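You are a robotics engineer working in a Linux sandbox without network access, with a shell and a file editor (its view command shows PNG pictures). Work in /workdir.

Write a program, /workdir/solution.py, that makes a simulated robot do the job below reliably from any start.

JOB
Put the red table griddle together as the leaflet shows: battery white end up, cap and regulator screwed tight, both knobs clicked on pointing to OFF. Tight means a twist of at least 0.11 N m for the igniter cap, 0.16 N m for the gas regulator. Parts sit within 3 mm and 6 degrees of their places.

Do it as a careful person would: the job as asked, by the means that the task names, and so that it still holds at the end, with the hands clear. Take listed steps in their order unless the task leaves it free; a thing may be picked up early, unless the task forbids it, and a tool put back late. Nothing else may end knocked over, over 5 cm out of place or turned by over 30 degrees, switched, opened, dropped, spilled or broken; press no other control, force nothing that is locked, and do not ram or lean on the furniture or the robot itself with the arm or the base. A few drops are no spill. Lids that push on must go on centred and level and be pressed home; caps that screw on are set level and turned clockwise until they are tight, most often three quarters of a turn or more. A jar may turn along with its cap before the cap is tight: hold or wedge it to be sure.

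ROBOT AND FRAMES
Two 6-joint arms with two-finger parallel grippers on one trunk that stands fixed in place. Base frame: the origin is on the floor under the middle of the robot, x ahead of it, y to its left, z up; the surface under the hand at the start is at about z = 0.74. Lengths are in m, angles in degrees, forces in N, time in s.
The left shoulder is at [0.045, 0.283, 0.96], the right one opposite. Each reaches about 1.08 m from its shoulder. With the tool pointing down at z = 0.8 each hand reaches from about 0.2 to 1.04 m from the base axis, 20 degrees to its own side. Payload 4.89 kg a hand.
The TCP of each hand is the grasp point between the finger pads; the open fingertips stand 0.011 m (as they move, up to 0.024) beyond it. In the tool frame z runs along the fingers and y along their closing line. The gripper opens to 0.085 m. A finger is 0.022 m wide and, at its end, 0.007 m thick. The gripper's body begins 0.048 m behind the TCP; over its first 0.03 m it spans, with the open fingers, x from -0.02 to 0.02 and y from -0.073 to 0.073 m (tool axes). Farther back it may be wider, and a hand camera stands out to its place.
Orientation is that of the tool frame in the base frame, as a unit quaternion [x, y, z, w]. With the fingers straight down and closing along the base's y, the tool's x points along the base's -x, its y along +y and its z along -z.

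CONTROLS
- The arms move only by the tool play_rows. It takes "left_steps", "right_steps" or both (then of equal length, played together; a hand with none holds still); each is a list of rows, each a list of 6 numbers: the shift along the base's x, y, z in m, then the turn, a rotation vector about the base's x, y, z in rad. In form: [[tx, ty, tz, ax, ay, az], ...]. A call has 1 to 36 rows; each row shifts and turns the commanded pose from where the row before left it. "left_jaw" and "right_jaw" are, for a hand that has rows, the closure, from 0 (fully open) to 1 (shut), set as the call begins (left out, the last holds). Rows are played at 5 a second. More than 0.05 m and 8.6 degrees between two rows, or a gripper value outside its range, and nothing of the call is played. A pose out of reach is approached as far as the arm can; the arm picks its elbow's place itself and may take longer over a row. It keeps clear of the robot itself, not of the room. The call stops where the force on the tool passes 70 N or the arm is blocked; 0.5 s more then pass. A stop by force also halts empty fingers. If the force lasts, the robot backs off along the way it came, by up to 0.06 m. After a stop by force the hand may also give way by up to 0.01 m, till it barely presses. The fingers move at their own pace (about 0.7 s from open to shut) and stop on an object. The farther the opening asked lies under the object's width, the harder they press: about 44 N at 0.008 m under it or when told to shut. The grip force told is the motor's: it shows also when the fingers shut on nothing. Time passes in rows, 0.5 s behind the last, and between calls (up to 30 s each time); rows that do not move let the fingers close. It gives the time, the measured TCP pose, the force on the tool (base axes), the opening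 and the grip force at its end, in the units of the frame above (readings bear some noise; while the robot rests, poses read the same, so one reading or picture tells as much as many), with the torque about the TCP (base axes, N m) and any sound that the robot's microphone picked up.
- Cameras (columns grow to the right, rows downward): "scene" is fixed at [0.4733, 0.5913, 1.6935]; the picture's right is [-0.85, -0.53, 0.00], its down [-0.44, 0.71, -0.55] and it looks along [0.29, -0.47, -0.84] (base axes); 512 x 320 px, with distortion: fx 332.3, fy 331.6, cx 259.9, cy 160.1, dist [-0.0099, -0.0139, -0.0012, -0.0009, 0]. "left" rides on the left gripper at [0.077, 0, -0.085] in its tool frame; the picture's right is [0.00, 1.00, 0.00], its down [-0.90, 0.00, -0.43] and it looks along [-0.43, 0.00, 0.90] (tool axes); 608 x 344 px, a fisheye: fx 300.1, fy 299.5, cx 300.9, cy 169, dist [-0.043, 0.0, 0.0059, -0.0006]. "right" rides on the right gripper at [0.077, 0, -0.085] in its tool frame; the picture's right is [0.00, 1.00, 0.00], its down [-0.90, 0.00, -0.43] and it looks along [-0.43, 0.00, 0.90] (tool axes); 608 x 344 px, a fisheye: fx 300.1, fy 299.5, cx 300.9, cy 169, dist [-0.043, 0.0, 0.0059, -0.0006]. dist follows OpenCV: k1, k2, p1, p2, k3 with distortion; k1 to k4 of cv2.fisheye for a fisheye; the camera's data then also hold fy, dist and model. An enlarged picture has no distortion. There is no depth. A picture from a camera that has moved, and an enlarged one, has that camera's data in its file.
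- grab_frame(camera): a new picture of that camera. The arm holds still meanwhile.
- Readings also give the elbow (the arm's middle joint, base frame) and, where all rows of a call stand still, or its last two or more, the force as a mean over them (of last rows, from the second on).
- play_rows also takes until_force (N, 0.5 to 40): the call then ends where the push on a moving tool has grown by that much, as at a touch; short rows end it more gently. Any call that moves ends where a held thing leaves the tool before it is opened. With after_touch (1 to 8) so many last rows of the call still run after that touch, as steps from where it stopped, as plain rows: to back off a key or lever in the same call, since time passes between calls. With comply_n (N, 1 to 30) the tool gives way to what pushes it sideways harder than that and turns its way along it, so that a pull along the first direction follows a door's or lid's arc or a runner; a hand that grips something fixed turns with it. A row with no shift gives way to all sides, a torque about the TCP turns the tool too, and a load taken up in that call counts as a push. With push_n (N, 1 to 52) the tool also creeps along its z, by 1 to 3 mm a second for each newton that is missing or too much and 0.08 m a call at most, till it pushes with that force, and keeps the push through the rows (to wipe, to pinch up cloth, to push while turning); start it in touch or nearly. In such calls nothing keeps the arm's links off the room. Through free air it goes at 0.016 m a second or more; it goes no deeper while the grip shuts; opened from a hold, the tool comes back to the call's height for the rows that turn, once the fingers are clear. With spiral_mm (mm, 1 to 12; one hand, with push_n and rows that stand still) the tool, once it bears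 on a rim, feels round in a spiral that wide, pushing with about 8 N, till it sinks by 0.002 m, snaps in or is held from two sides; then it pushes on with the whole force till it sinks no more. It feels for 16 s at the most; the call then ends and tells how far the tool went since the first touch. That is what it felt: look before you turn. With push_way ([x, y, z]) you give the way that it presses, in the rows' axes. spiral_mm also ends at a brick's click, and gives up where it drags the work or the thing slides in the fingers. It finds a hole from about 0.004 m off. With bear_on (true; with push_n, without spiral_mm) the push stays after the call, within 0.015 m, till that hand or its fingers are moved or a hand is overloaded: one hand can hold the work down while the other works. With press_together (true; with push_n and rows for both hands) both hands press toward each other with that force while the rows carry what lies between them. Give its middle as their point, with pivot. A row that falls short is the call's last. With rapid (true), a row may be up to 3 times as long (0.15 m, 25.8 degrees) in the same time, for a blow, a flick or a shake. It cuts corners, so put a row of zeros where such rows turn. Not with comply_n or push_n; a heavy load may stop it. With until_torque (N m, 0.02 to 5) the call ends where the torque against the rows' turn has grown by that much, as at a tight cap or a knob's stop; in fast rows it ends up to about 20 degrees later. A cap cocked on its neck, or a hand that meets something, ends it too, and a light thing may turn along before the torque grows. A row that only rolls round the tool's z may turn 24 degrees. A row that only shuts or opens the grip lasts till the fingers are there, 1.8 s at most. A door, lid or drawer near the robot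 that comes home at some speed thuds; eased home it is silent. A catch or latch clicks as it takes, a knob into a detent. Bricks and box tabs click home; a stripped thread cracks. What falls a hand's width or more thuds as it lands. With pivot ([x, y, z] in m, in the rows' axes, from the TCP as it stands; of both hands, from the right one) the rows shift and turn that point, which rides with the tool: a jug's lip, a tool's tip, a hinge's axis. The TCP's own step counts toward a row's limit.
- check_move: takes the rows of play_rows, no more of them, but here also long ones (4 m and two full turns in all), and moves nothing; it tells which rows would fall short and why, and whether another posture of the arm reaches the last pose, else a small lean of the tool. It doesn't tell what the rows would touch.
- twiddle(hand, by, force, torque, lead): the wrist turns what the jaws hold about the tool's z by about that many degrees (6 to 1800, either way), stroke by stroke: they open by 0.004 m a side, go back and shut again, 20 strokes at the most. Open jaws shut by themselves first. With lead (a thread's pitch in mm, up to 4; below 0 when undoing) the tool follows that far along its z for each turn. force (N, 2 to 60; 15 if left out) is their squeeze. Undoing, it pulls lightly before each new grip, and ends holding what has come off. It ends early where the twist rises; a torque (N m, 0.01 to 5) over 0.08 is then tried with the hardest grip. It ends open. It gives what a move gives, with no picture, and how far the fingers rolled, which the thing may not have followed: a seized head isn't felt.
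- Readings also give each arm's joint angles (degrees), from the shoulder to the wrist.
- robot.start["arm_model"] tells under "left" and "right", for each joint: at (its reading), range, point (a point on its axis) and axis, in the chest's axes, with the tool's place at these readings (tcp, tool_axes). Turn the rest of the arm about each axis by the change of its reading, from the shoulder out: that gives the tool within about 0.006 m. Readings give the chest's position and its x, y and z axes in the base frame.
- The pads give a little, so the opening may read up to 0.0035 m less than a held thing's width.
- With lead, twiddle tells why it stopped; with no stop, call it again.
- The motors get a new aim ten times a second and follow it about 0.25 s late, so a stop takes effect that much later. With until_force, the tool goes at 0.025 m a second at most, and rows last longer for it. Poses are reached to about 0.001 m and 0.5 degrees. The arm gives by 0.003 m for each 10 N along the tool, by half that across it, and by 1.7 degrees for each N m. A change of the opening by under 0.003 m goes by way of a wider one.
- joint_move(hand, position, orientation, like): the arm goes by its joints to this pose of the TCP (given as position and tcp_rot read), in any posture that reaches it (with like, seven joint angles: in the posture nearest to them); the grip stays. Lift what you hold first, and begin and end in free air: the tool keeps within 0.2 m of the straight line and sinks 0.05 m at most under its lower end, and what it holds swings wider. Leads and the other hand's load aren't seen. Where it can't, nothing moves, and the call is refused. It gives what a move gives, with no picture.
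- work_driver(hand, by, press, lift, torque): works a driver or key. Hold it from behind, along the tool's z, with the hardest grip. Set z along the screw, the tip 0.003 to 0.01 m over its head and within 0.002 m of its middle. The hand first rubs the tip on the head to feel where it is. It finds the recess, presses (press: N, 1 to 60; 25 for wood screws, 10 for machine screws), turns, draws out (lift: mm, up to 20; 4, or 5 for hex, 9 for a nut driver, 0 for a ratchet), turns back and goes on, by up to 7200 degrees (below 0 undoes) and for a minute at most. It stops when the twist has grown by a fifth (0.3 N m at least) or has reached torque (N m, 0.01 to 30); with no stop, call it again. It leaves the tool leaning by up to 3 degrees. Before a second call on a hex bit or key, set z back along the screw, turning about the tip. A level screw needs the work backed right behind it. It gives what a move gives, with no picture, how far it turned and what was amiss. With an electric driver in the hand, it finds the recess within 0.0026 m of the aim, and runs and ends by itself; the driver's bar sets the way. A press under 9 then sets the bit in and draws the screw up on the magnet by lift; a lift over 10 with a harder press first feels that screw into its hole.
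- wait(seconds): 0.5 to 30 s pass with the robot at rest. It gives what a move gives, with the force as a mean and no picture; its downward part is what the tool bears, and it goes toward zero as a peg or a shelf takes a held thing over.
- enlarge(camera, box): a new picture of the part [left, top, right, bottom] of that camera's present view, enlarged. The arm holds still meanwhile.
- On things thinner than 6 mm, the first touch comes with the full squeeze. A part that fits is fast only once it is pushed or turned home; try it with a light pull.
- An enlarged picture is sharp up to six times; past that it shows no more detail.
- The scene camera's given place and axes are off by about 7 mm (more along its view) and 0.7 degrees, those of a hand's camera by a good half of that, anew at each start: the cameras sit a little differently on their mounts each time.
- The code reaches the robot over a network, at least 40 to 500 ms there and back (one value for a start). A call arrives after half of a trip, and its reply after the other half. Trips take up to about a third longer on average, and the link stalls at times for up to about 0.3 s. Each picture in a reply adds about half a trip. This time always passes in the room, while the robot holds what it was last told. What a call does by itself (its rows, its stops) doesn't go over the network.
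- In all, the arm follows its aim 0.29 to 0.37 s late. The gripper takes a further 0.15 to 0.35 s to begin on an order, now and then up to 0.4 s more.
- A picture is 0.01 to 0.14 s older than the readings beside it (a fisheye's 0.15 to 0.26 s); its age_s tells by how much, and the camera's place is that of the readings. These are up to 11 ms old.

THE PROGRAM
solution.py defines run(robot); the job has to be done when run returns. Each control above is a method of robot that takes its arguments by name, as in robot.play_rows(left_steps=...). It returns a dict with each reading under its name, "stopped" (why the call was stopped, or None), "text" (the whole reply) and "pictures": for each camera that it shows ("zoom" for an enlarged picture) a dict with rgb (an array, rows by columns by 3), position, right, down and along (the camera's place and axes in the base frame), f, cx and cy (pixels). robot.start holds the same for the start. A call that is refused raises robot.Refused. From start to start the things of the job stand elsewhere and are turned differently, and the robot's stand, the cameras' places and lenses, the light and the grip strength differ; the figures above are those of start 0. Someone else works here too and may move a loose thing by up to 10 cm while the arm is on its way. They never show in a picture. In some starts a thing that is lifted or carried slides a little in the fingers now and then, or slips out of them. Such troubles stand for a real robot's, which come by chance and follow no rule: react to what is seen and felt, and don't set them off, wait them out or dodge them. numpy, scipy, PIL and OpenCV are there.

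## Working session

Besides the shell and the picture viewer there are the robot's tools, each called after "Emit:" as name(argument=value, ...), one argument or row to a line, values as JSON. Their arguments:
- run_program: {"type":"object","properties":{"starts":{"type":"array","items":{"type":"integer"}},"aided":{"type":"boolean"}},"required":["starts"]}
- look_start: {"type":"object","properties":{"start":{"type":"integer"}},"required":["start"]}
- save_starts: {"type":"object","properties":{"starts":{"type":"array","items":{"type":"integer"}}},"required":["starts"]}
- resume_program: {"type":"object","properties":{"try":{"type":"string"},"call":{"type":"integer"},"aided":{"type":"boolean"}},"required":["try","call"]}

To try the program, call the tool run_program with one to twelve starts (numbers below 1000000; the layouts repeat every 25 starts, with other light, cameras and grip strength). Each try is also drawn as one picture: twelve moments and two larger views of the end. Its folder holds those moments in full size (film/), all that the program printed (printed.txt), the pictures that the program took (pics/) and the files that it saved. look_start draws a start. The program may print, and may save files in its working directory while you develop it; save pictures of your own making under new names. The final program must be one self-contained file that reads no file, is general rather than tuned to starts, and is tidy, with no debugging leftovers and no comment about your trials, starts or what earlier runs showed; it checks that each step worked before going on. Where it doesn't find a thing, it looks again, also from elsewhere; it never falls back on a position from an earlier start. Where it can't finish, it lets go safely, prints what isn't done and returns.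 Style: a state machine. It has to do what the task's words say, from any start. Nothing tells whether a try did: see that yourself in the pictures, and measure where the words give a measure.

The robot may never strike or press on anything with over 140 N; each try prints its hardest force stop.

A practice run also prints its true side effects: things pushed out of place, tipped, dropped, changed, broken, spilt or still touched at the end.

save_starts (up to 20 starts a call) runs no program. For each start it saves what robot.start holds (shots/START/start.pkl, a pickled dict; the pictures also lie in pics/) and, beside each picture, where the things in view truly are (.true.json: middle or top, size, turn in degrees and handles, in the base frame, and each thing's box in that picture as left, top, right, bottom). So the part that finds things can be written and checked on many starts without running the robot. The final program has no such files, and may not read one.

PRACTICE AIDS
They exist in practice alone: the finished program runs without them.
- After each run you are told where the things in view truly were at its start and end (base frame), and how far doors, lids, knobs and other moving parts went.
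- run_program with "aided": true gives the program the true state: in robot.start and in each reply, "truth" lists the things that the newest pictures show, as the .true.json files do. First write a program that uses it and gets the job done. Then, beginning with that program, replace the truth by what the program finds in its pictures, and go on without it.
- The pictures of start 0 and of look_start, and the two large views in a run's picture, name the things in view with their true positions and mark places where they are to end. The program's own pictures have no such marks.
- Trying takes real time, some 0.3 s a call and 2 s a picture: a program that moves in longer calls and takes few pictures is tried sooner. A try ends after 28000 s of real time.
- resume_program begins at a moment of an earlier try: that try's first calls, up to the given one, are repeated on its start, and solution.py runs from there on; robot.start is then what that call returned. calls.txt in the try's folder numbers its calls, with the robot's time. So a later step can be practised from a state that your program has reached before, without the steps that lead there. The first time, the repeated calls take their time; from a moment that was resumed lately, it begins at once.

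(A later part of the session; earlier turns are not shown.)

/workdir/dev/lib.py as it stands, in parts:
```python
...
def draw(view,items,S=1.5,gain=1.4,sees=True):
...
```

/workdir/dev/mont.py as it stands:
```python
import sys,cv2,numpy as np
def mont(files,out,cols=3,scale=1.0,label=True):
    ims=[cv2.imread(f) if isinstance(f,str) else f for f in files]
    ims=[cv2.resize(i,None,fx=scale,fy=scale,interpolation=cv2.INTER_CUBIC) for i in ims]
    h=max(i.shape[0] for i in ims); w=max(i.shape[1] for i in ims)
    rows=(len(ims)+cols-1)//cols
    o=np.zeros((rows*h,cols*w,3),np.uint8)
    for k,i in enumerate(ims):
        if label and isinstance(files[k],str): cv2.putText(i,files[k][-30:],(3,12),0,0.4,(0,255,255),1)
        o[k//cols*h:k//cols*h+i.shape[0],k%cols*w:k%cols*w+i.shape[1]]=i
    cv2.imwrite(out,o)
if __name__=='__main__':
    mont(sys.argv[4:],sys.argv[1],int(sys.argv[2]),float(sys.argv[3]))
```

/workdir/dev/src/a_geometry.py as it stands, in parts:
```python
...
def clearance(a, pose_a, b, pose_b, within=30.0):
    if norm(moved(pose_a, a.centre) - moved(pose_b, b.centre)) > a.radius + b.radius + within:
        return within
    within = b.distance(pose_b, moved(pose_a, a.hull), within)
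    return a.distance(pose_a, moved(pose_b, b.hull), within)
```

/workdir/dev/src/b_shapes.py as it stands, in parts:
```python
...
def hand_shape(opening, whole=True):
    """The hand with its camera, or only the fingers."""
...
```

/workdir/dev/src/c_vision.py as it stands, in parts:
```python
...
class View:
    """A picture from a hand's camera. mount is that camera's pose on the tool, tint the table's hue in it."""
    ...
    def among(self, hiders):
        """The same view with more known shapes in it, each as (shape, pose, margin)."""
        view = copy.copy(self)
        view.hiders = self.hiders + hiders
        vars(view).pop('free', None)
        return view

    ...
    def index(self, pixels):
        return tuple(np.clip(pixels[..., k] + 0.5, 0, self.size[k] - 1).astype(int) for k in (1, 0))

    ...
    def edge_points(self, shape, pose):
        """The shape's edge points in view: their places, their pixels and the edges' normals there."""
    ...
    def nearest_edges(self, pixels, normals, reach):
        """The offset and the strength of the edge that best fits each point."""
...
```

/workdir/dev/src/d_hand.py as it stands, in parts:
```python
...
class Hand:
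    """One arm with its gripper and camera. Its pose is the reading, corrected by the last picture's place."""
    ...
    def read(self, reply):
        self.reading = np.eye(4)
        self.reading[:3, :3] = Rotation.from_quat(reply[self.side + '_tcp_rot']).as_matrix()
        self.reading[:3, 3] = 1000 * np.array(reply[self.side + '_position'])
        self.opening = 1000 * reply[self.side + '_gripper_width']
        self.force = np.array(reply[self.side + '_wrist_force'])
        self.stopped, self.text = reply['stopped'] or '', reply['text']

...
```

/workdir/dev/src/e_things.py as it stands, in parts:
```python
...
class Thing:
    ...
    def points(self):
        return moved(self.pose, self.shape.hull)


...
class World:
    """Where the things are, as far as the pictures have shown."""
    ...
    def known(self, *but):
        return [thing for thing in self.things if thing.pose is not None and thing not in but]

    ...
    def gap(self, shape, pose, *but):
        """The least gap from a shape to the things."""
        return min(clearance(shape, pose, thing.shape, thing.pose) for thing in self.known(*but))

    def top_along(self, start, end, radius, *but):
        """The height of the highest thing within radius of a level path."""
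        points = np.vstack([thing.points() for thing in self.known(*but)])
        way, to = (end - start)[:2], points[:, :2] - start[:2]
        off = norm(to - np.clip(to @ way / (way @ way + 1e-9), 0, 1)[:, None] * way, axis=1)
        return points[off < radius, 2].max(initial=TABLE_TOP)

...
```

```bash
cd /workdir/dev; cat src/f_job.py
```

```text
# ---------------------------------------------------------------- the job

SURE, LIKELY = 0.76, 0.6
# Where the hands look from, as (side, x, y, heading); the first five always, the rest while something is missing.
VIEWPOINTS = [
    ('right', 840, -240, 0), ('right', 700, -220, 0), ('left', 840, 400, 0), ('left', 700, 420, 0),
    ('left', 720, 100, 0), ('right', 820, -280, 60), ('right', 800, -120, -60), ('left', 800, 480, -60),
    ('left', 800, 280, 60), ('left', 850, 100, 0)]

State = enum.Enum('State', 'CALIBRATE SURVEY CHOOSE APPROACH GRASP SLIDE CARRY AIM SEAT CLICK SCREW '
                           'RELEASE CHECK PUT_BACK RECOVER PARK DONE')


class Job:
    """The state machine. Each state is a method that returns the next state or raises Trouble."""

    def __init__(self, robot):
        self.robot, self.world = robot, World()
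        self.hands = {side: Hand(robot, side) for side in ('left', 'right')}
        self.hand = self.hands['right']
        self.part = None        # what is to be gripped
        self.sled = None        # what is to be slid along the table by that grip, if anything
        self.goal = None        # where the part is to go, if not to its seat
        self.plan = None
        self.looks = self.tries = self.troubles = 0

    def run(self, state=State.CALIBRATE):
        while state is not State.DONE:
            try:
                state = getattr(self, state.name.lower())()
            except (Trouble, self.robot.Refused) as trouble:
                print(f'{state.name}: {trouble}')
                self.troubles += 1
                if state is State.PARK:
                    break
                state = State.PARK if self.troubles > 14 else State.RECOVER
        left = [part.kind.name for part in self.world.parts if not part.done]
        print('Not done: ' + ', '.join(left) if left else 'The griddle is put together.')

    # ---- moving about

    def use(self, hand):
        """Clears the other hand away."""
        if hand is not self.hand:
            self.travel(self.hand.home)
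            self.hand = hand

    def travel(self, target, opening=None):
        """Takes the hand, with what it holds, over all that is in the way."""
        hand, held = self.hand, self.world.riders(self.hand)
        start = hand.pose
        points = np.vstack([[moved(start, [0, 0, 26])]] + [part.points() for part in held])
        hang, radius = start[2, 3] - points[:, 2].min(), norm(points[:, :2] - start[:2, 3], axis=1).max()
        top = self.world.top_along(start[:3, 3], target[:3, 3], max(radius + 15, 45 if held else 80), *held)
        height = hang + (top + 12 if held else max(top + 15, TABLE_TOP + 80))
        path = [raised(pose, height - pose[2, 3]) for pose in (start, target) if pose[2, 3] < height - 3]
        if not held or target[2, 3] >= height - 3:
            path.append(target)
        hand.go(*path, step=25 if held else 45, opening=opening)
        self.feel_hold()

    def feel_hold(self):
        for part in self.world.riders(self.hand):
            if abs(self.hand.opening - part.kind.width) > min(3.5, 0.65 * part.kind.width):
                part.put(None)
                raise Trouble(f'the {part.kind.name} is not in the fingers')

    def view_from(self, side, x, y, yaw):
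        self.use(self.hands[side])
        self.travel(shift(x, y, TABLE_TOP + 270) @ turn(z=yaw) @ DOWN, 85)
        view = self.hand.look(WIDE_BOX)
        self.world.add_table(view)
        return view

    # ---- finding things

    def calibrate(self):
        for hand in self.hands.values():
            hand.set_jaws(51)
            for offset in (0, 60, 120):
                mount = camera_mount(hand.picture(NEAR_BOX), hand.opening)
                if mount is not None:
                    hand.mount = mount
                    break
                hand.go(shift(offset) @ hand.home)
            else:
                print(f'The {hand.side} camera does not make out its fingers.')
                return State.PARK
        return State.SURVEY

    def survey(self):
        """Finds everything that lies on the table."""
        world = self.world
        views = [self.view_from(*point) for point in VIEWPOINTS[:5]]
        merits = dict.fromkeys(world.loose(), 0.0)
        for thing in world.known():
            if thing in merits:
                merit, pose = max((world.confirm(thing, view) for view in views), key=lambda find: find[0])
                merits[thing] = merit if merit > LIKELY else 0.0
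                world.place(thing, pose) if merit > LIKELY else thing.put(None)
        for point in [None] + VIEWPOINTS[5:]:
            views = views if point is None else [self.view_from(*point)]
            for thing in merits:
                for view in views[::-1] if thing.shape.radius > 100 else views:
                    if merits[thing] < SURE:
                        merit, pose = world.hunt(thing, view)
                        if merit > max(merits[thing], LIKELY):
                            merits[thing] = merit
                            world.place(thing, pose)
            missing = [thing.kind.name for thing in merits if thing.pose is None]
            if not missing:
                return State.CHOOSE
        raise Trouble('not found: ' + ', '.join(missing))

    def refind(self, thing, view):
        """Measures a thing anew in a close view, where it was or nearby."""
        merit, pose = self.world.confirm(thing, view)
        if merit < LIKELY:
            merit, pose = self.world.hunt(thing, view)
            if merit < SURE:
                raise Trouble(f'the {thing.kind.name} is not where it was')
        self.world.place(thing, pose)

    def measure_body(self, view):
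        body = self.world.body
        sight = self.world.sight(view, body)
        pose = best_edges(body.shape, [body.pose], sight, grid(steps(4, 0.5), steps(4, 0.5), [0]))
        pose, support = fit(body.shape, pose, sight, (3, 3, 0.3, 0.05, 0.05, 0.5), body.pose, reaches=(5, 3, 2, 2))
        body.put(pose) if support > 0.5 else self.refind(body, view)

    def measure_hold(self, view):
        """Measures how the part sits in the fingers."""
        part, tool = self.part, view.tool
        sight = self.world.sight(view, *self.world.things)
        frame = tool @ shift(z=fingertip(part.kind.width) - part.kind.depth)
        for reach, swing in ((0, 0), (14, 15)):
            pose = best_edges(part.shape, [frame @ turn(y=a) @ inv(frame) @ part.pose for a in steps(swing, 2.5)],
                              sight, grid(steps(reach / 2, 1), [0], steps(reach, 1)) @ tool[:3, :3].T)
            pose, support = fit(part.shape, pose, sight, (1, 0.2, 2, 2, 4, 1), frame=frame)
            if support > 0.55:
                return part.put(pose, self.hand)
        raise Trouble(f'the {part.kind.name} is not made out in the fingers')

    # ---- deciding

    def pull_needed(self, sled, parts, place, hand_for):
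        """How far a thing has to come along its own axis till the parts' places on it are within reach."""
        for pull in range(0, 130, 5):
            pose = sled.pose @ shift(-pull)
            if all(any(reaches(hand_for(part), pose @ place(part) @ turn(z=yaw), grasp) for yaw in part.kind.same
                       for _, grasp in part.kind.grasps(0 if part.kind.lead else min(15, part.kind.lean / 1.5)))
                   for part in parts):
                return pull and pull + 5
        return 0

    def free_slide(self, sled, way):
        """As much of the way as a thing can slide without meeting another or the table's edge."""
        free = np.zeros(3)
        for share in np.linspace(0, 1, int(norm(way) / 8) + 2)[1:]:
            pose = shift(*share * way) @ sled.pose
            if (self.world.gap(sled.shape, pose, sled, *self.world.riders(sled)) < 5
                    or depth_in(self.world.table, moved(pose, sled.shape.hull)).min() < 0):
                break
            free = share * way
        return free

    def choose(self):
        """Takes the next part, or first slides the body or the guard block to where the arms reach it."""
        world, left, right = self.world, self.hands['left'], self.hands['right']
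        todo = [part for part in world.parts if not part.done]
        if not todo:
            return State.PUT_BACK
        self.part, self.sled, self.goal, self.looks, self.tries = todo[0], None, None, 0, 0
        body, block, guards = world.body, world.block, world.riders(world.block)
        pull = self.pull_needed(body, todo, lambda part: part.seat, lambda part: left if part.kind.lean < 45 else right)
        slides = [(body, body, -pull * body.pose[:3, 0])]
        if self.part in guards:
            pull = self.pull_needed(block, guards[:1], lambda part: part.local, lambda part: left)
            back = (block.home - block.pose)[:3, 3] * [1, 1, 0]
            slides.append((block, guards[-1], back if len(guards) == 1 and norm(back) > 25 else -pull * block.pose[:3, 0]))
        for sled, handle, way in slides:
            way = self.free_slide(sled, way)
            if norm(way) > 6:
                self.part, self.sled, self.goal = handle, sled, shift(*way) @ handle.pose
                break
        return State.APPROACH

    def make_plan(self):
        world, part, hands = self.world, self.part, self.hands.values()
        if self.sled:
            return plan_move(world, hands, part, [self.goal], lift=False)
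        self.goal = None
        plan = plan_move(world, hands, part, [world.body.pose @ part.seat])
        if plan is None and part.kind.lean == 45:
            plan = plan_move(world, hands, part, world.free_spots(part))
            self.goal = plan and plan.goal
        return plan

    # ---- taking a part

    def approach(self):
        """Hovers over the part and looks at it, until the plan made from that look starts right there."""
        world, part = self.world, self.part
        self.plan = plan = self.make_plan()
        if plan is None or self.looks > 4:
            raise Trouble(f'no way to take the {part.kind.name}')
        self.use(plan.hand)
        tool = plan.start @ plan.grasp
        hover = raised(tool, max(part.points()[:, 2].max() + 35, TABLE_TOP + 80) + 26 - tool[2, 3])
        if self.looks and norm((hover - self.hand.pose)[:3, 3]) < 30 and norm(rotvec(hover @ inv(self.hand.pose))) < 35:
            return State.GRASP
        self.travel(hover, 60)
        view = self.hand.look(WIDE_BOX)
        self.looks += 1
        self.refind(part.base or part, view)
        if part.base:
            sight = world.sight(view, part)
            part.put(fit(part.shape, part.pose, sight, (0.7, 0.7, 0.2, 0.7, 0.7, 0.5), reaches=(4, 3, 2))[0], part.base)
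        return State.APPROACH

    def grasp(self):
        hand, part, plan = self.hand, self.part, self.plan
        tool = plan.start @ plan.grasp
        hand.go(raised(tool, hand.pose[2, 3] - tool[2, 3]), opening=part.kind.width + plan.spare)
        if not hand.move(tool, step=5, until_force=6):
            raise Trouble(f'the fingers met something at the {part.kind.name}')
        hand.settle(tool, 1.3)
        hand.set_jaws(0)
        off = inv(hand.pose) @ tool
        held = hand.pose @ shift(off[0, 3], 0, off[2, 3]) @ inv(plan.grasp)
        if self.sled:
            return State.SLIDE
        part.put(held, hand)
        self.feel_hold()
        return State.CARRY

    def slide(self):
        hand, sled = self.hand, self.sled
        if not 1 < hand.opening < 6:
            raise Trouble(f'no grip on the {self.part.kind.name}')
        start = hand.pose
        hand.move(shift(*(self.plan.goal - self.plan.start)[:3, 3]) @ start, step=5, until_force=35)
        sled.put(shift(*(hand.pose - start)[:2, 3]) @ sled.pose)
        self.let_go()
        self.refind(sled, hand.look(WIDE_BOX))
        return State.CHOOSE

    # ---- putting it in its place

    def goal_tool(self):
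        """The tool's pose with the part at its goal."""
        goal = self.goal if self.goal is not None else self.world.body.pose @ self.part.seat
        turned = min(self.part.kind.same,
                     key=lambda yaw: norm(rotvec(goal @ turn(z=yaw) @ inv(self.plan.goal))))
        return goal @ turn(z=turned) @ inv(self.part.local)

    def carry(self):
        self.travel(raised(self.goal_tool(), self.part.kind.entry + 15))
        return State.AIM

    def aim(self):
        view = self.hand.look(WIDE_BOX)
        self.measure_hold(view)
        if self.goal is None:
            self.measure_body(view)
        return State.SEAT

    def seat(self):
        """Lowers the part onto its seat; where it bears too high, it feels round for the way in."""
        hand, kind = self.hand, self.part.kind
        goal, entry, rest = self.goal_tool(), kind.entry * (self.goal is None), kind.rest * (self.goal is None)
        hand.go(raised(goal, max(hand.pose[2, 3] - goal[2, 3], entry + 4)), step=25)
        if hand.move(raised(goal, entry + 3), step=5, until_force=6):
            hand.settle(raised(goal, entry + 3), 0.45)
            hand.move(raised(goal, rest - (0 if kind is BATTERY and rest else 3)), step=2, until_force=4)
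        self.feel_hold()
        height = hand.pose[2, 3] - goal[2, 3]
        if rest + 2 < height < entry + 2:
            hand.play([STILL] * 4, push_n=kind.click or 8, spiral_mm=3, push_way=[0, 0, -1])
            height = hand.pose[2, 3] - goal[2, 3]
        if height < rest + 2:
            return State.CLICK if kind.click and self.goal is None else State.RELEASE
        self.tries += 1
        hand.go(raised(hand.pose, entry + 15 - min(height, entry)), step=10)
        self.feel_hold()
        if self.tries > 3:
            raise Trouble(f'the {kind.name} does not go onto its seat')
        return State.AIM

    def click(self):
        self.hand.play([STILL] * 10, push_n=self.part.kind.click, push_way=[0, 0, -1])
        return State.RELEASE

    def let_go(self):
        """Opens the fingers a little and rises to where the camera sees the part."""
        hand = self.hand
        hand.set_jaws(self.part.kind.width + 9)
        clear = self.part.points()[:, 2].max() + 30 - hand.pose[2, 3]
        hand.go(raised(hand.pose, max(clear, 10)), step=12)
        hand.go(raised(hand.pose, 28), opening=60)

    def release(self):
        part, body = self.part, self.world.body
        if self.goal is not None:
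            part.put(self.goal)
            self.let_go()
            return State.CHOOSE
        part.put(body.pose @ part.seat, body)
        if part.kind.lead:
            return State.SCREW
        self.let_go()
        return State.CHECK

    def screw(self):
        hand, part, kind = self.hand, self.part, self.part.kind
        hand.set_jaws(kind.width + 10)
        upright = raised(part.pose, kind.rest) @ turn(z=heading(hand.pose) - heading(part.pose)) @ kind.grasps(0)[0][1]
        hand.go(upright, step=10)
        hand.settle(upright, 0.7)
        for _ in range(3):
            hand.read(self.robot.twiddle(hand=hand.side, by=1080, torque=kind.twist, lead=kind.lead))
            if 'torque asked for' in hand.text:
                self.let_go()
                return State.CHECK
        raise Trouble(f'the {kind.name} does not come tight')

    def check(self):
        """Looks whether the part sits in its place."""
        part, view = self.part, self.hand.look(WIDE_BOX)
        self.measure_body(view)
        pose, support = fit(part.shape, part.pose, self.world.sight(view, part), (0.5, 0.5, 3, 2, 2, 2))
        part.done = True
        return State.CHOOSE

    # ---- ending

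    def put_back(self):
        """Pushes the body back to where it stood, with two fingers on its front."""
        body = self.world.body
        if norm((body.home - body.pose)[:2, 3]) < 35:
            return State.PARK
        self.use(self.hands['left'])
        front = shift(-190, 0, 24 + fingertip(85)) @ DOWN
        self.travel(raised(body.pose @ front, 100), 85)
        self.measure_body(self.hand.look(WIDE_BOX))
        push = norm(self.free_slide(body, (body.home - body.pose)[:3, 3] * [1, 1, 0]))
        tool = body.pose @ front
        if not self.hand.move(tool, step=5, until_force=6):
            raise Trouble('the fingers met something in front of the body')
        self.hand.move(body.pose @ shift(push) @ front, step=5, until_force=40)
        body.put(shift(*(self.hand.pose - tool)[:2, 3]) @ body.pose @ shift(-9.6))
        self.hand.go(body.pose @ front, raised(body.pose @ front, 100))
        self.refind(body, self.hand.look(WIDE_BOX))
        return State.PARK

    def set_down(self):
        """Puts down what the hand holds, on a free spot if it reaches one."""
        hand = self.hand
        for part in self.world.riders(hand):
            tools = [spot @ inv(part.local) for spot in self.world.free_spots(part)]
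            tools = [tool for tool in tools if hand.slack(raised(tool, 100)) > 0]
            if tools:
                self.travel(raised(tools[0], 20))
            hand.move(raised(hand.pose, TABLE_TOP - 5 - part.points()[:, 2].min()), step=3, until_force=5)
            part.put(part.pose)
            self.let_go()

    def recover(self):
        self.set_down()
        self.hand.go(raised(self.hand.pose, max(0, TABLE_TOP + 130 - self.hand.pose[2, 3])),
                     opening=self.hand.opening + 9, step=15)
        return State.SURVEY

    def park(self):
        self.set_down()
        self.travel(self.hand.home)
        return State.DONE


def run(robot):
    Job(robot).run()
```

```bash
cd /workdir/dev; cat wrap.py build.py lib.py t7.py t4.py; ls /workdir /workdir/runs | head -80
```

```text
# ======================= development wrapper (not part of the final program)
import pickle, base64, time, sys
np.set_printoptions(suppress=True, linewidth=200)
def _v(T): return None if T is None else np.round(np.r_[T[:3,3],rotvec(T)],1)
class _Proxy:
    def __init__(s, r, n): s._r=r; s.n=n; s.start=r.start; s.Refused=r.Refused; s.truth=None; s.pic=None; s.clock=0
    def __getattr__(s, name):
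        f=getattr(s._r,name)
        def call(**k):
            s.n+=1; r=f(**k); s.truth=r.get('truth') or s.truth; s.clock=r.get('clock',s.clock)
            if name in('enlarge','grab_frame'):
                s.pic=list(r['pictures'].values())[0]; return r
            h=k.get('hand') or ('left' if 'left_steps' in k else 'right')
            t=[l[:150] for l in r['text'].split('\n') if not l.startswith(('left_','right_','chest','clock','left joints','right joints'))]
            o={a:(round(b,2) if isinstance(b,float) else b) for a,b in k.items() if not a.endswith('_steps') and a!='hand'}
            _log(f"   #{s.n} t={r['clock']:.0f} {h[0]} {name[:4]} n={len(k.get(h+'_steps',[]))} {o or ''} p={np.round(np.array(r[h+'_position'])*1000,1)} F={r[h+'_wrist_force']} w={r[h+'_gripper_width']*1000:.1f} g={r[h+'_gripper_force']} {t or ''}")
            return r
        return call
_LOG=open('log.txt','w')
def _log(*a): print(*a,file=_LOG,flush=True)
def _dump(job):
    W=job.world; H=job.hands
    ref=lambda b: None if b is None else b.side if isinstance(b,Hand) else W.things.index(b)
    return dict(things=[dict({k:v for k,v in vars(t).items() if k not in('kind','shape','seat')},base=ref(t.base)) for t in W.things],table=W.table,
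        hands={h:{k:v for k,v in vars(x).items() if k!='robot'} for h,x in H.items()},hand=job.hand.side,part=ref(job.part),sled=ref(job.sled),
        plan=job.plan and dict(vars(job.plan),hand=job.plan.hand.side),rest={k:v for k,v in vars(job).items() if k not in('robot','world','hands','hand','part','sled','plan') and not callable(v)})
def _load(d,robot):
    robot.start=dict(robot.start,**_START0) if robot else None
    job=Job(robot); W=job.world; H=job.hands
    ref=lambda b: None if b is None else H[b] if isinstance(b,str) else W.things[b]
    for t,x in zip(W.things,d['things']): vars(t).update(x,base=ref(x['base']))
    W.table=d['table']
    for h,x in d['hands'].items(): vars(H[h]).update(x)
    job.hand=H[d['hand']]; job.part=ref(d['part']); job.sled=ref(d['sled']); vars(job).update(d['rest'])
    job.plan=d['plan'] and Plan(**dict(d['plan'],hand=H[d['plan']['hand']]))
    return job
def _pack(x):
    if isinstance(x,np.ndarray): return ('ND',x.tolist(),str(x.dtype))
    if isinstance(x,np.generic): return x.item()
    if isinstance(x,dict): return {k:_pack(v) for k,v in x.items()}
    if isinstance(x,list): return [_pack(v) for v in x]
    return x
def _unpack(x):
    if isinstance(x,tuple) and x and x[0]=='ND': return np.array(x[1],x[2])
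    if isinstance(x,dict): return {k:_unpack(v) for k,v in x.items()}
    if isinstance(x,list): return [_unpack(v) for v in x]
    return x
_START0={}
def run(robot):
    global fit,search
    R=_unpack(RESUME); px=_Proxy(robot,R['call'] if R else 0)
    if R: _START0.update(R['start'])
    start0=R['start'] if R else {k:robot.start[k] for k in('arm_model','chest axes','chest position')}
    job=_load(R['job'],px) if R else Job(px); states=[]; looks=[]; W=job.world; cur=['']
    name=lambda sh:next((t.kind.name for t in W.things if t.shape is sh),'group')
    fit0,search0,look0=fit,search,Hand.look; depth=[0]
    def fit(shape,pose,view,spread,prior=None,*a,**k):
        T,s=fit0(shape,pose,view,spread,prior,*a,**k)
        if not depth[0]:
            P=pose if prior is None else prior; _log(f"      fit {name(shape)} sup={s:.2f} d={_v(inv(P)@T)} at {_v(T)}")
            if looks: looks[-1]['fits'].append((name(shape),T,s))
        return T,s
    def search(shape,pose,view,reach,yaws,*a,**k):
        depth[0]=1; t0=time.process_time(); m,T=search0(shape,pose,view,reach,yaws,*a,**k); depth[0]=0
        if m>.3 or reach<100: _log(f"      search {name(shape)} reach={reach:.0f} merit={m:.2f} at {_v(T)} {'' if reach>100 else _v(inv(pose)@T)} {time.process_time()-t0:.1f}s")
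        return m,T
    def look(hand,box=None):
        v=look0(hand,box); pic=dict(px.pic); pic['rgb']=cv2.imencode('.png',pic['rgb'])[1]
        looks.append(dict(n=px.n,state=cur[0],pic=pic,hand=hand.side,job=_dump(job),truth=px.truth,fits=[])); _log(f"   #{px.n} look {hand.side[0]}"); return v
    Hand.look=look
    def traced(st,f):
        def g():
            if st.name in STOP(job,px): print('STOP at',st.name,px.n); return State.DONE
            cur[0]=st.name; states.append(dict(call=px.n,state=st.name,job=_dump(job),start=start0))
            _log(f"{st.name} #{px.n} {job.part and job.part.kind.name} {'slide '+job.sled.kind.name if job.sled else 'stage' if job.goal is not None else ''}")
            k=len(looks)
            try: return f()
            except Trouble as e: _log('!!! TROUBLE',e); raise
            finally:
                for l in looks[k:]: l['after']=_dump(job); pickle.dump(l,open(f"look{l['n']:03d}.pkl",'wb')); l['pic']=None
                pickle.dump(_pack(states),open('states.pkl','wb'))
        return g
    for st in State:
        if st is not State.DONE: setattr(job,st.name.lower(),traced(st,getattr(job,st.name.lower())))
    job.run(State[R['state']] if R else State.CALIBRATE)
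    print('clock',px.clock,'calls',px.n,'cpu',round(time.process_time()))
"""build.py final | build.py dev [stop-expression] [run-folder call [state]]"""
import glob,sys,pickle
s=''.join(open(f).read() for f in sorted(glob.glob('/workdir/dev/src/[a-h]_*.py')))
if sys.argv[1]=='dev':
    stop=sys.argv[2] if len(sys.argv)>2 and sys.argv[2] else '()'; R=None
    if len(sys.argv)>4:
        L=[x for x in pickle.load(open(f'/workdir/runs/{sys.argv[3]}/states.pkl','rb')) if x['call']==int(sys.argv[4]) and (len(sys.argv)<6 or x['state']==sys.argv[5])]
        R=L[0]; print('resume',R['state'],R['call'])
    s+=open('/workdir/dev/wrap.py').read()+f'\nRESUME={R!r}\ndef STOP(job,px): return {stop}\n'
open('/workdir/solution.py','w').write(s); compile(s,'solution.py','exec'); print(len(s.split('\n')),'lines')
import glob,pickle,json,time
from mont import mont
for _f in sorted(glob.glob('/workdir/dev/src/[a-h]_*.py')): exec(compile(open(_f).read(),_f,'exec'))
def data(s): return pickle.load(open(f'/workdir/runs/012_start{s}/data.pkl','rb'))
def get(s,name,h): return [d for d in data(s) if d['name']==name and d['hand']==h][0]
def draw(view,items,S=1.5,gain=1.4,sees=True):
    im=cv2.resize(np.clip(view.rgb[...,::-1]*gain,0,255).astype(np.uint8),None,fx=S,fy=S,interpolation=cv2.INTER_CUBIC)
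    for shape,pose in items:
        if sees:
            P,uv,n=view.edge_points(shape,pose)
            if not len(P): continue
            o,g=view.nearest_edges(uv,n,2)
        else:
            uv=view.project(moved(pose,shape.points[shape.outline(pose,view.eye)])); o=g=np.zeros(len(uv))
        for u,oo,gg in zip(uv,o,g):
            if np.abs(u).max()<2000: cv2.circle(im,tuple((((u+.5)*S-.5)*16).astype(int)),14,(255,0,255) if gg<2.4 else (0,255,0) if abs(oo)<1 else (255,255,0),-1,cv2.LINE_AA,4)
    return im[::-1,::-1].copy()
def vec(T): return np.round(np.r_[T[:3,3],rotvec(T)],2)
np.set_printoptions(suppress=True,linewidth=200)
KIND={'table griddle body':(BODY,(12,0,-41)),'burner tube':(BURNER,(0,0,-9)),'igniter battery':(BATTERY,(0,0,-25)),'short wind guard':(SHORT_GUARD,(0,0,-26)),'long wind guard':(LONG_GUARD,(0,0,-26)),'drip cup':(CUP,(0,0,-20)),'small cooking plate':(PLATE,(-11,0,-19)),'control knob':(KNOB,(0,0,-10)),'igniter cap':(CAP,(0,0,-10)),'gas regulator':(REGULATOR,(0,0,-25)),'battery holder':(HOLDER,(0,0,-10)),'guard block':(BLOCK,(0,0,-10))}
def truth_things(truth):
    return [(t['name'],KIND[t['name']][0].shape,shift(*np.array(t['centre'])*1000)@turn(z=t['yaw']+90)@shift(*KIND[t['name']][1])) for t in truth if t['name'] in KIND]
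def refmount(s,h):
    x=pickle.load(open('/workdir/dev/ba3.pkl','rb'))[1][s,h]; return CAMERA@motion(np.r_[x[:3],np.degrees(x[3:6]*1e-3)])
def refview(s,n,h):
    d=get(s,n,h); v=View(d['pic'],refmount(s,h)); v.hiders=[(hand_shape(d['read'][h+'_gripper_width']*1000,False),v.tool,1.5)]; return v,d
from lib import *
import sys
class R: start=pickle.load(open('/workdir/shots/0/start.pkl','rb'))
H=[Hand(R,h) for h in('left','right')]
def world(s):
    W=World(); th=truth_things(get(s,'s1','right')['truth']); th+=[t for t in truth_things(get(s,'s1','left')['truth']+get(s,'s2','right')['truth']) if not any(t[0]==u[0] for u in th)]
    for t in W.loose():
        i=[i for i,u in enumerate(th) if u[1] is t.shape][0]; t.put(th.pop(i)[2])
    W.table=np.float32([[593,-400],[1270,-400],[1270,788],[593,788]]); return W
if __name__=='__main__':
  for s in map(int,sys.argv[1:]):
    W=world(s); W.body.put(W.body.pose@shift(-max(0,W.body.pose[0,3]-800))); W.block.put(W.block.pose@shift(-max(0,W.block.pose[0,3]-920))); out=[]
    t0=time.time()
    for p in W.parts:
        g=W.body.pose@p.seat
        pl=plan_move(W,H,p,[g],0 if p.kind.lead else 45); tag=''
        if pl is None: pl=plan_move(W,H,p,W.free_spots(p)); tag='STAGE'
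        out.append(p.kind.name.split()[-1][:4]+' '+tag+('NONE' if pl is None else f'{pl.hand.side[0]} t{np.degrees(np.arcsin(pl.grasp[2,0])):.0f} r{np.degrees(np.arcsin(pl.grasp[2,1])):.0f} {heading(pl.start@pl.grasp):.0f}>{heading(pl.goal@pl.grasp):.0f} s{pl.spare}'))
        p.put(g,W.body)
    print(s,' | '.join(out),f'{time.time()-t0:.0f}s',flush=True)
from lib import *
import sys
REST=[3,3,.4,.1,.1,3]
FULL={BLOCK:Shape(BLOCK.solids+[g.solids[0].placed(shift(x,0,6)) for g,x in((SHORT_GUARD,-40),(SHORT_GUARD,0),(LONG_GUARD,40))]),HOLDER:Shape(HOLDER.solids+[q.placed(shift(z=6)) for q in BATTERY.solids])}
order=[('table griddle body',1,steps(24,8)),('small cooking plate',1,steps(24,8)),('guard block',1,steps(32,8)),('battery holder',1,steps(37.5,15)),('igniter cap',1,[0]),('control knob',2,steps(170,20)),('burner tube',2,steps(176,8)),('drip cup',1,steps(82.5,15)),('gas regulator',1,[0])]
for s in map(int,sys.argv[1:]):
  table=cv2.convexHull(np.vstack([refview(s,n,h)[0].table_points() for n in('s1','s2') for h in('left','right')])[:,:2].astype(np.float32))[:,0]; print(table.min(0),table.max(0),depth_in(table,np.array([[800,0.]])))
  for h in('left','right'):
    for n in('s1','s2'):
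        v,d=refview(s,n,h); th=truth_things(d['truth']); known=[]; out=[]
        for name,cnt,yaws in order:
            if (h=='left')!=(name in('small cooking plate','guard block')) and 'body' not in name: continue
            sh=KIND[name][0]; sh=FULL.get(sh,sh); c=(840,90) if 'body' in name else (850,410) if h=='left' else (830,-220)
            for k in range(cnt):
                t0=time.time(); l,sup,T=search(sh,shift(*c,740.2),v.among(known),240,yaws,REST,table)
                e=min([vec(inv(U)@T) for nm,_,U in th if nm==name],key=lambda e:norm(e[:3]))
                if name in('igniter cap','gas regulator'): e[5]=0
                if name=='battery holder': e[5]=(e[5]+45)%90-45
                out.append(f"{name.split()[-1][:4]} {l:.2f} {sup:.2f} {norm(e[:3]):.0f} {e[5]:.0f} {time.time()-t0:.0f}s"+(' !!' if norm(e[:3])>8 or abs(e[5])>12 else ''))
                if l>.6 and sup>.55:
                    known.append((sh,T,2))
                    if sh is HOLDER: known.append((BATTERY,T@shift(z=6),2))
        print(s,h[0],n,' | '.join(out),flush=True)
/workdir:
dev
pics
runs
shots
solution.py
start0

/workdir/runs:
002_start1
003_start0
004_start0
005_start0
006_start0
007_start0
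008_start0
009_start0
010_start0
011_start0
012_start0
012_start1
012_start10
012_start11
012_start2
012_start3
012_start4
012_start5
012_start6
012_start7
012_start8
012_start9
013_start0
```

View /workdir/start0/pics/000_scene.png

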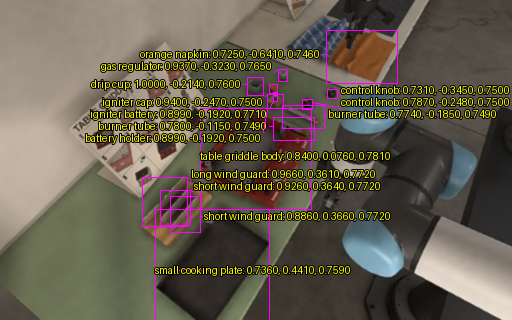

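```bash
cd /workdir/dev; python - <<'E'
import re
p='src/e_things.py'; s=open(p).read()
s=s.replace("return min(clearance(shape, pose, thing.shape, thing.pose) for thing in self.known(*but))","return min((clearance(shape, pose, thing.shape, thing.pose) for thing in self.known(*but)), default=30)")
s=s.replace("points = np.vstack([thing.points() for thing in self.known(*but)])","points = np.vstack([np.zeros((0, 3))] + [thing.points() for thing in self.known(*but)])")
open(p,'w').write(s)
E
cat > vl.py <<'E'
"""vl.py run n [n ...] [-raw] [-s scale] : montage of looks with the model after the state drawn"""
from lib import *
import sys
class _R: start=pickle.load(open('/workdir/shots/0/start.pkl','rb'))
def world_of(d):
    W=World(); H={h:Hand(_R,h) for h in('left','right')}
    for h,x in d['hands'].items(): vars(H[h]).update(x)
    ref=lambda b: None if b is None else H[b] if isinstance(b,str) else W.things[b]
    for t,x in zip(W.things,d['things']): vars(t).update(x,base=ref(x['base']))
    W.table=d['table']; return W,H,ref(d['part'])
def load(run,n,after=False):
    l=pickle.load(open(f'/workdir/runs/{run}/look{n:03d}.pkl','rb')); pic=dict(l['pic']); pic['rgb']=cv2.imdecode(pic['rgb'],1)
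    W,H,part=world_of(l['after' if after else 'job']); h=H[l['hand']]
    v=View(pic,h.mount,h.tint); v=v.among([(hand_shape(l['job']['hands'][l['hand']]['opening'],False),v.tool,0.7)])
    return l,v,W,h,part
def looks(run): return sorted(int(f[-7:-4]) for f in glob.glob(f'/workdir/runs/{run}/look*.pkl'))
def tile(ims,cols,out):
    h=max(i.shape[0] for i in ims); w=max(i.shape[1] for i in ims); rows=(len(ims)+cols-1)//cols
    M=np.zeros((h*rows,w*cols,3),np.uint8)
    for k,i in enumerate(ims): M[k//cols*h:k//cols*h+i.shape[0],k%cols*w:k%cols*w+i.shape[1]]=i
    cv2.imwrite(out,M)
if __name__=='__main__':
    a=sys.argv[1:]; raw='-raw' in a; a=[x for x in a if x!='-raw']; S=None
    if '-s' in a: i=a.index('-s'); S=float(a[i+1]); del a[i:i+2]
    ims=[]; run=None; items=[]
    for x in a:
        if '_' in x: run=x
        else: items.append((run,int(x)))
    for run,n in items:
        l,v,W,h,part=load(run,n,True)
        its=[] if raw else [(t.shape,t.pose if t.base is not h else v.tool@t.local) for t in W.known()]
        cols=1 if len(items)==1 else 2 if len(items) in(2,4) else 3 if len(items)<10 else 4
        s=S or min(1500/cols,900)/v.size[0]; im=None
        base=draw(v,[],s,1.3)[::-1,::-1].copy()
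        for sh,T in its:
            vv=v.among([(a_,b_,0.5) for a_,b_ in its if b_ is not T])
            P,uv,nn=vv.edge_points(sh,T)
            if not len(P): continue
            o,g=vv.nearest_edges(uv,nn,2)
            for u,oo,gg in list(zip(uv,o,g))[::2]: cv2.circle(base,tuple((((u+.5)*s-.5)*16).astype(int)),12,(255,0,255) if gg<2.4 else (0,255,0) if abs(oo)<1 else (255,255,0),-1,cv2.LINE_AA,4)
        im=base[::-1,::-1].copy(); cv2.putText(im,f"{run} {n} {l['state']}",(5,15),0,.5,(0,255,255),1); ims.append(im)
    tile(ims,cols,'/workdir/pics/v.png')
E
python build.py dev "('GRASP',)"
```

```text
1381 lines
```

Emit:
run_program(
  starts=[0,1,2,3],
  aided=true,
)

```text
start 0: the program ran to its end; ended at 60 s after 17 calls; force stops 0; side effects: none; picture: runs/014_start0/film.png
truly, at the start (base frame, m): table griddle body middle [0.84, 0.076, 0.781], turned -87.0 degrees; burner tube middle [0.78, -0.115, 0.749], turned -90.0 degrees; burner tube middle [0.774, -0.185, 0.749], turned -92.0 degrees; igniter battery middle [0.899, -0.192, 0.771], turned -94.0 degrees; short wind guard middle [0.886, 0.366, 0.772], turned -93.0 degrees; short wind guard middle [0.926, 0.364, 0.772], turned -93.0 degrees; long wind guard middle [0.966, 0.361, 0.772], turned -93.0 degrees; drip cup middle [1.0, -0.214, 0.76], turned -90.0 degrees; small cooking plate middle [0.736, 0.441, 0.759], turned -93.0 degrees; control knob middle [0.787, -0.248, 0.75], turned -86.0 degrees; control knob middle [0.731, -0.345, 0.75], turned -88.0 degrees; igniter cap middle [0.94, -0.247, 0.75], turned -98.0 degrees; gas regulator middle [0.937, -0.323, 0.765], turned -85.0 degrees; battery holder middle [0.899, -0.192, 0.75], turned -94.0 degrees; orange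 napkin middle [0.725, -0.641, 0.746]
truly, at the end (base frame, m): table griddle body middle [0.84, 0.076, 0.781], turned -87.0 degrees; burner tube middle [0.78, -0.115, 0.749], turned -90.0 degrees; burner tube middle [0.774, -0.185, 0.749], turned -92.0 degrees; igniter battery middle [0.899, -0.192, 0.771], turned -94.0 degrees; short wind guard middle [0.886, 0.366, 0.772], turned -93.0 degrees; short wind guard middle [0.926, 0.364, 0.772], turned -93.0 degrees; long wind guard middle [0.966, 0.361, 0.772], turned -93.0 degrees; drip cup middle [1.0, -0.214, 0.76], turned -90.0 degrees; small cooking plate middle [0.736, 0.441, 0.759], turned -93.0 degrees; control knob middle [0.787, -0.248, 0.75], turned -86.0 degrees; control knob middle [0.731, -0.345, 0.75], turned -88.0 degrees; igniter cap middle [0.94, -0.247, 0.75], turned -98.0 degrees; gas regulator middle [0.937, -0.323, 0.765], turned -85.0 degrees; battery holder middle [0.899, -0.192, 0.75], turned -94.0 degrees; guard block middle [0.926, 0.364, 0.75], turned -93.0 degrees; orange napkin middle [0.725, -0.641, 0.746]
STOP at GRASP 17
Not done: burner tube, burner tube, battery, igniter cap, gas regulator, knob, knob, long guard, short guard, short guard, drip cup, cooking plate
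clock 59.4 calls 17 cpu 40

start 1: the program ran to its end; ended at 55 s after 17 calls; force stops 0; side effects: none; picture: runs/014_start1/film.png
truly, at the start (base frame, m): table griddle body middle [0.856, 0.089, 0.781], turned -92.0 degrees; burner tube middle [0.738, -0.109, 0.749], turned -94.0 degrees; burner tube middle [0.695, -0.167, 0.749], turned -89.0 degrees; igniter battery middle [0.89, -0.148, 0.771], turned -122.0 degrees; short wind guard middle [0.92, 0.394, 0.772], turned -81.0 degrees; short wind guard middle [0.959, 0.401, 0.772], turned -81.0 degrees; long wind guard middle [0.999, 0.407, 0.772], turned -81.0 degrees; drip cup middle [0.909, -0.303, 0.76], turned -84.0 degrees; small cooking plate middle [0.752, 0.426, 0.759], turned -89.0 degrees; control knob middle [0.747, -0.235, 0.75], turned -56.0 degrees; control knob middle [0.715, -0.314, 0.75], turned -154.0 degrees; igniter cap middle [0.864, -0.237, 0.75], turned -62.0 degrees; gas regulator middle [0.843, -0.34, 0.765], turned -73.0 degrees; battery holder middle [0.89, -0.148, 0.75], turned -122.0 degrees
truly, at the end (base frame, m): table griddle body middle [0.856, 0.089, 0.781], turned -92.0 degrees; burner tube middle [0.738, -0.109, 0.749], turned -94.0 degrees; burner tube middle [0.695, -0.167, 0.749], turned -89.0 degrees; igniter battery middle [0.89, -0.148, 0.771], turned -122.0 degrees; short wind guard middle [0.92, 0.394, 0.772], turned -81.0 degrees; short wind guard middle [0.959, 0.401, 0.772], turned -81.0 degrees; long wind guard middle [0.999, 0.407, 0.772], turned -81.0 degrees; drip cup middle [0.909, -0.303, 0.76], turned -84.0 degrees; small cooking plate middle [0.752, 0.426, 0.759], turned -89.0 degrees; control knob middle [0.747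, -0.235, 0.75], turned -56.0 degrees; control knob middle [0.715, -0.314, 0.75], turned -154.0 degrees; igniter cap middle [0.864, -0.237, 0.75], turned -62.0 degrees; gas regulator middle [0.843, -0.34, 0.765], turned -73.0 degrees; battery holder middle [0.89, -0.148, 0.75], turned -122.0 degrees; guard block middle [0.959, 0.401, 0.75], turned -81.0 degrees; orange napkin middle [0.725, -0.641, 0.746]
STOP at GRASP 17
Not done: burner tube, burner tube, battery, igniter cap, gas regulator, knob, knob, long guard, short guard, short guard, drip cup, cooking plate
clock 54.6 calls 17 cpu 46

start 2: the program ran to its end; ended at 54 s after 17 calls; force stops 0; side effects: none; picture: runs/014_start2/film.png
truly, at the start (base frame, m): table griddle body middle [0.875, 0.084, 0.781], turned -88.0 degrees; burner tube middle [0.774, -0.122, 0.749], turned -94.0 degrees; burner tube middle [0.69, -0.175, 0.749], turned -90.0 degrees; igniter battery middle [0.929, -0.148, 0.771], turned -93.0 degrees; short wind guard middle [0.93, 0.368, 0.772], turned -80.0 degrees; short wind guard middle [0.969, 0.375, 0.772], turned -80.0 degrees; long wind guard middle [1.009, 0.382, 0.772], turned -80.0 degrees; drip cup middle [1.016, -0.238, 0.76], turned -59.0 degrees; small cooking plate middle [0.743, 0.463, 0.759], turned -92.0 degrees; control knob middle [0.751, -0.231, 0.75], turned -48.0 degrees; control knob middle [0.676, -0.289, 0.75], turned -137.0 degrees; igniter cap middle [0.91, -0.229, 0.75], turned -88.0 degrees; gas regulator middle [0.847, -0.36, 0.765], turned -89.0 degrees; guard block middle [0.969, 0.375, 0.75], turned -80.0 degrees
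truly, at the end (base frame, m): table griddle body middle [0.875, 0.084, 0.781], turned -88.0 degrees; burner tube middle [0.774, -0.122, 0.749], turned -94.0 degrees; burner tube middle [0.69, -0.175, 0.749], turned -90.0 degrees; igniter battery middle [0.929, -0.148, 0.771], turned -93.0 degrees; short wind guard middle [0.93, 0.368, 0.772], turned -80.0 degrees; short wind guard middle [0.969, 0.375, 0.772], turned -80.0 degrees; long wind guard middle [1.009, 0.382, 0.772], turned -80.0 degrees; drip cup middle [1.016, -0.238, 0.76], turned -59.0 degrees; small cooking plate middle [0.743, 0.463, 0.759], turned -92.0 degrees; control knob middle [0.751, -0.231, 0.75], turned -48.0 degrees; control knob middle [0.676, -0.289, 0.75], turned -137.0 degrees; igniter cap middle [0.91, -0.229, 0.75], turned -88.0 degrees; gas regulator middle [0.847, -0.36, 0.765], turned -89.0 degrees; battery holder middle [0.929, -0.148, 0.75], turned -93.0 degrees; leaflet middle [1.161, 0.077, 0.873], turned -89.0 degrees; guard block middle [0.969, 0.375, 0.75], turned -80.0 degrees
STOP at GRASP 17
Not done: burner tube, burner tube, battery, igniter cap, gas regulator, knob, knob, long guard, short guard, short guard, drip cup, cooking plate
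clock 53.6 calls 17 cpu 44

start 3: the program ran to its end; ended at 58 s after 17 calls; force stops 0; side effects: none; picture: runs/014_start3/film.png
truly, at the start (base frame, m): table griddle body middle [0.859, 0.101, 0.781], turned -87.0 degrees; burner tube middle [0.727, -0.089, 0.749], turned -87.0 degrees; burner tube middle [0.72, -0.152, 0.749], turned -93.0 degrees; igniter battery middle [0.901, -0.153, 0.771], turned -66.0 degrees; short wind guard middle [0.938, 0.428, 0.772], turned -96.0 degrees; short wind guard middle [0.978, 0.424, 0.772], turned -96.0 degrees; long wind guard middle [1.018, 0.42, 0.772], turned -96.0 degrees; drip cup middle [1.023, -0.165, 0.76], turned -100.0 degrees; small cooking plate middle [0.735, 0.428, 0.759], turned -97.0 degrees; control knob middle [0.693, -0.213, 0.75], turned -56.0 degrees; control knob middle [0.774, -0.351, 0.75], turned -113.0 degrees; igniter cap middle [0.758, -0.267, 0.75], turned -115.0 degrees; gas regulator middle [0.867, -0.345, 0.765], turned -95.0 degrees; battery holder middle [0.901, -0.153, 0.75], turned -66.0 degrees
truly, at the end (base frame, m): table griddle body middle [0.859, 0.101, 0.781], turned -87.0 degrees; burner tube middle [0.727, -0.089, 0.749], turned -87.0 degrees; burner tube middle [0.72, -0.152, 0.749], turned -93.0 degrees; igniter battery middle [0.901, -0.153, 0.771], turned -66.0 degrees; short wind guard middle [0.938, 0.428, 0.772], turned -96.0 degrees; short wind guard middle [0.978, 0.424, 0.772], turned -96.0 degrees; long wind guard middle [1.018, 0.42, 0.772], turned -96.0 degrees; drip cup middle [1.023, -0.165, 0.76], turned -100.0 degrees; small cooking plate middle [0.735, 0.428, 0.759], turned -97.0 degrees; control knob middle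 [0.693, -0.213, 0.75], turned -56.0 degrees; control knob middle [0.774, -0.351, 0.75], turned -113.0 degrees; igniter cap middle [0.758, -0.267, 0.75], turned -115.0 degrees; gas regulator middle [0.867, -0.345, 0.765], turned -95.0 degrees; battery holder middle [0.901, -0.153, 0.75], turned -66.0 degrees; leaflet middle [1.166, 0.078, 0.873], turned -91.0 degrees; orange napkin middle [0.725, -0.641, 0.746]
STOP at GRASP 17
Not done: burner tube, burner tube, battery, igniter cap, gas regulator, knob, knob, long guard, short guard, short guard, drip cup, cooking plate
clock 57.6 calls 17 cpu 73
```

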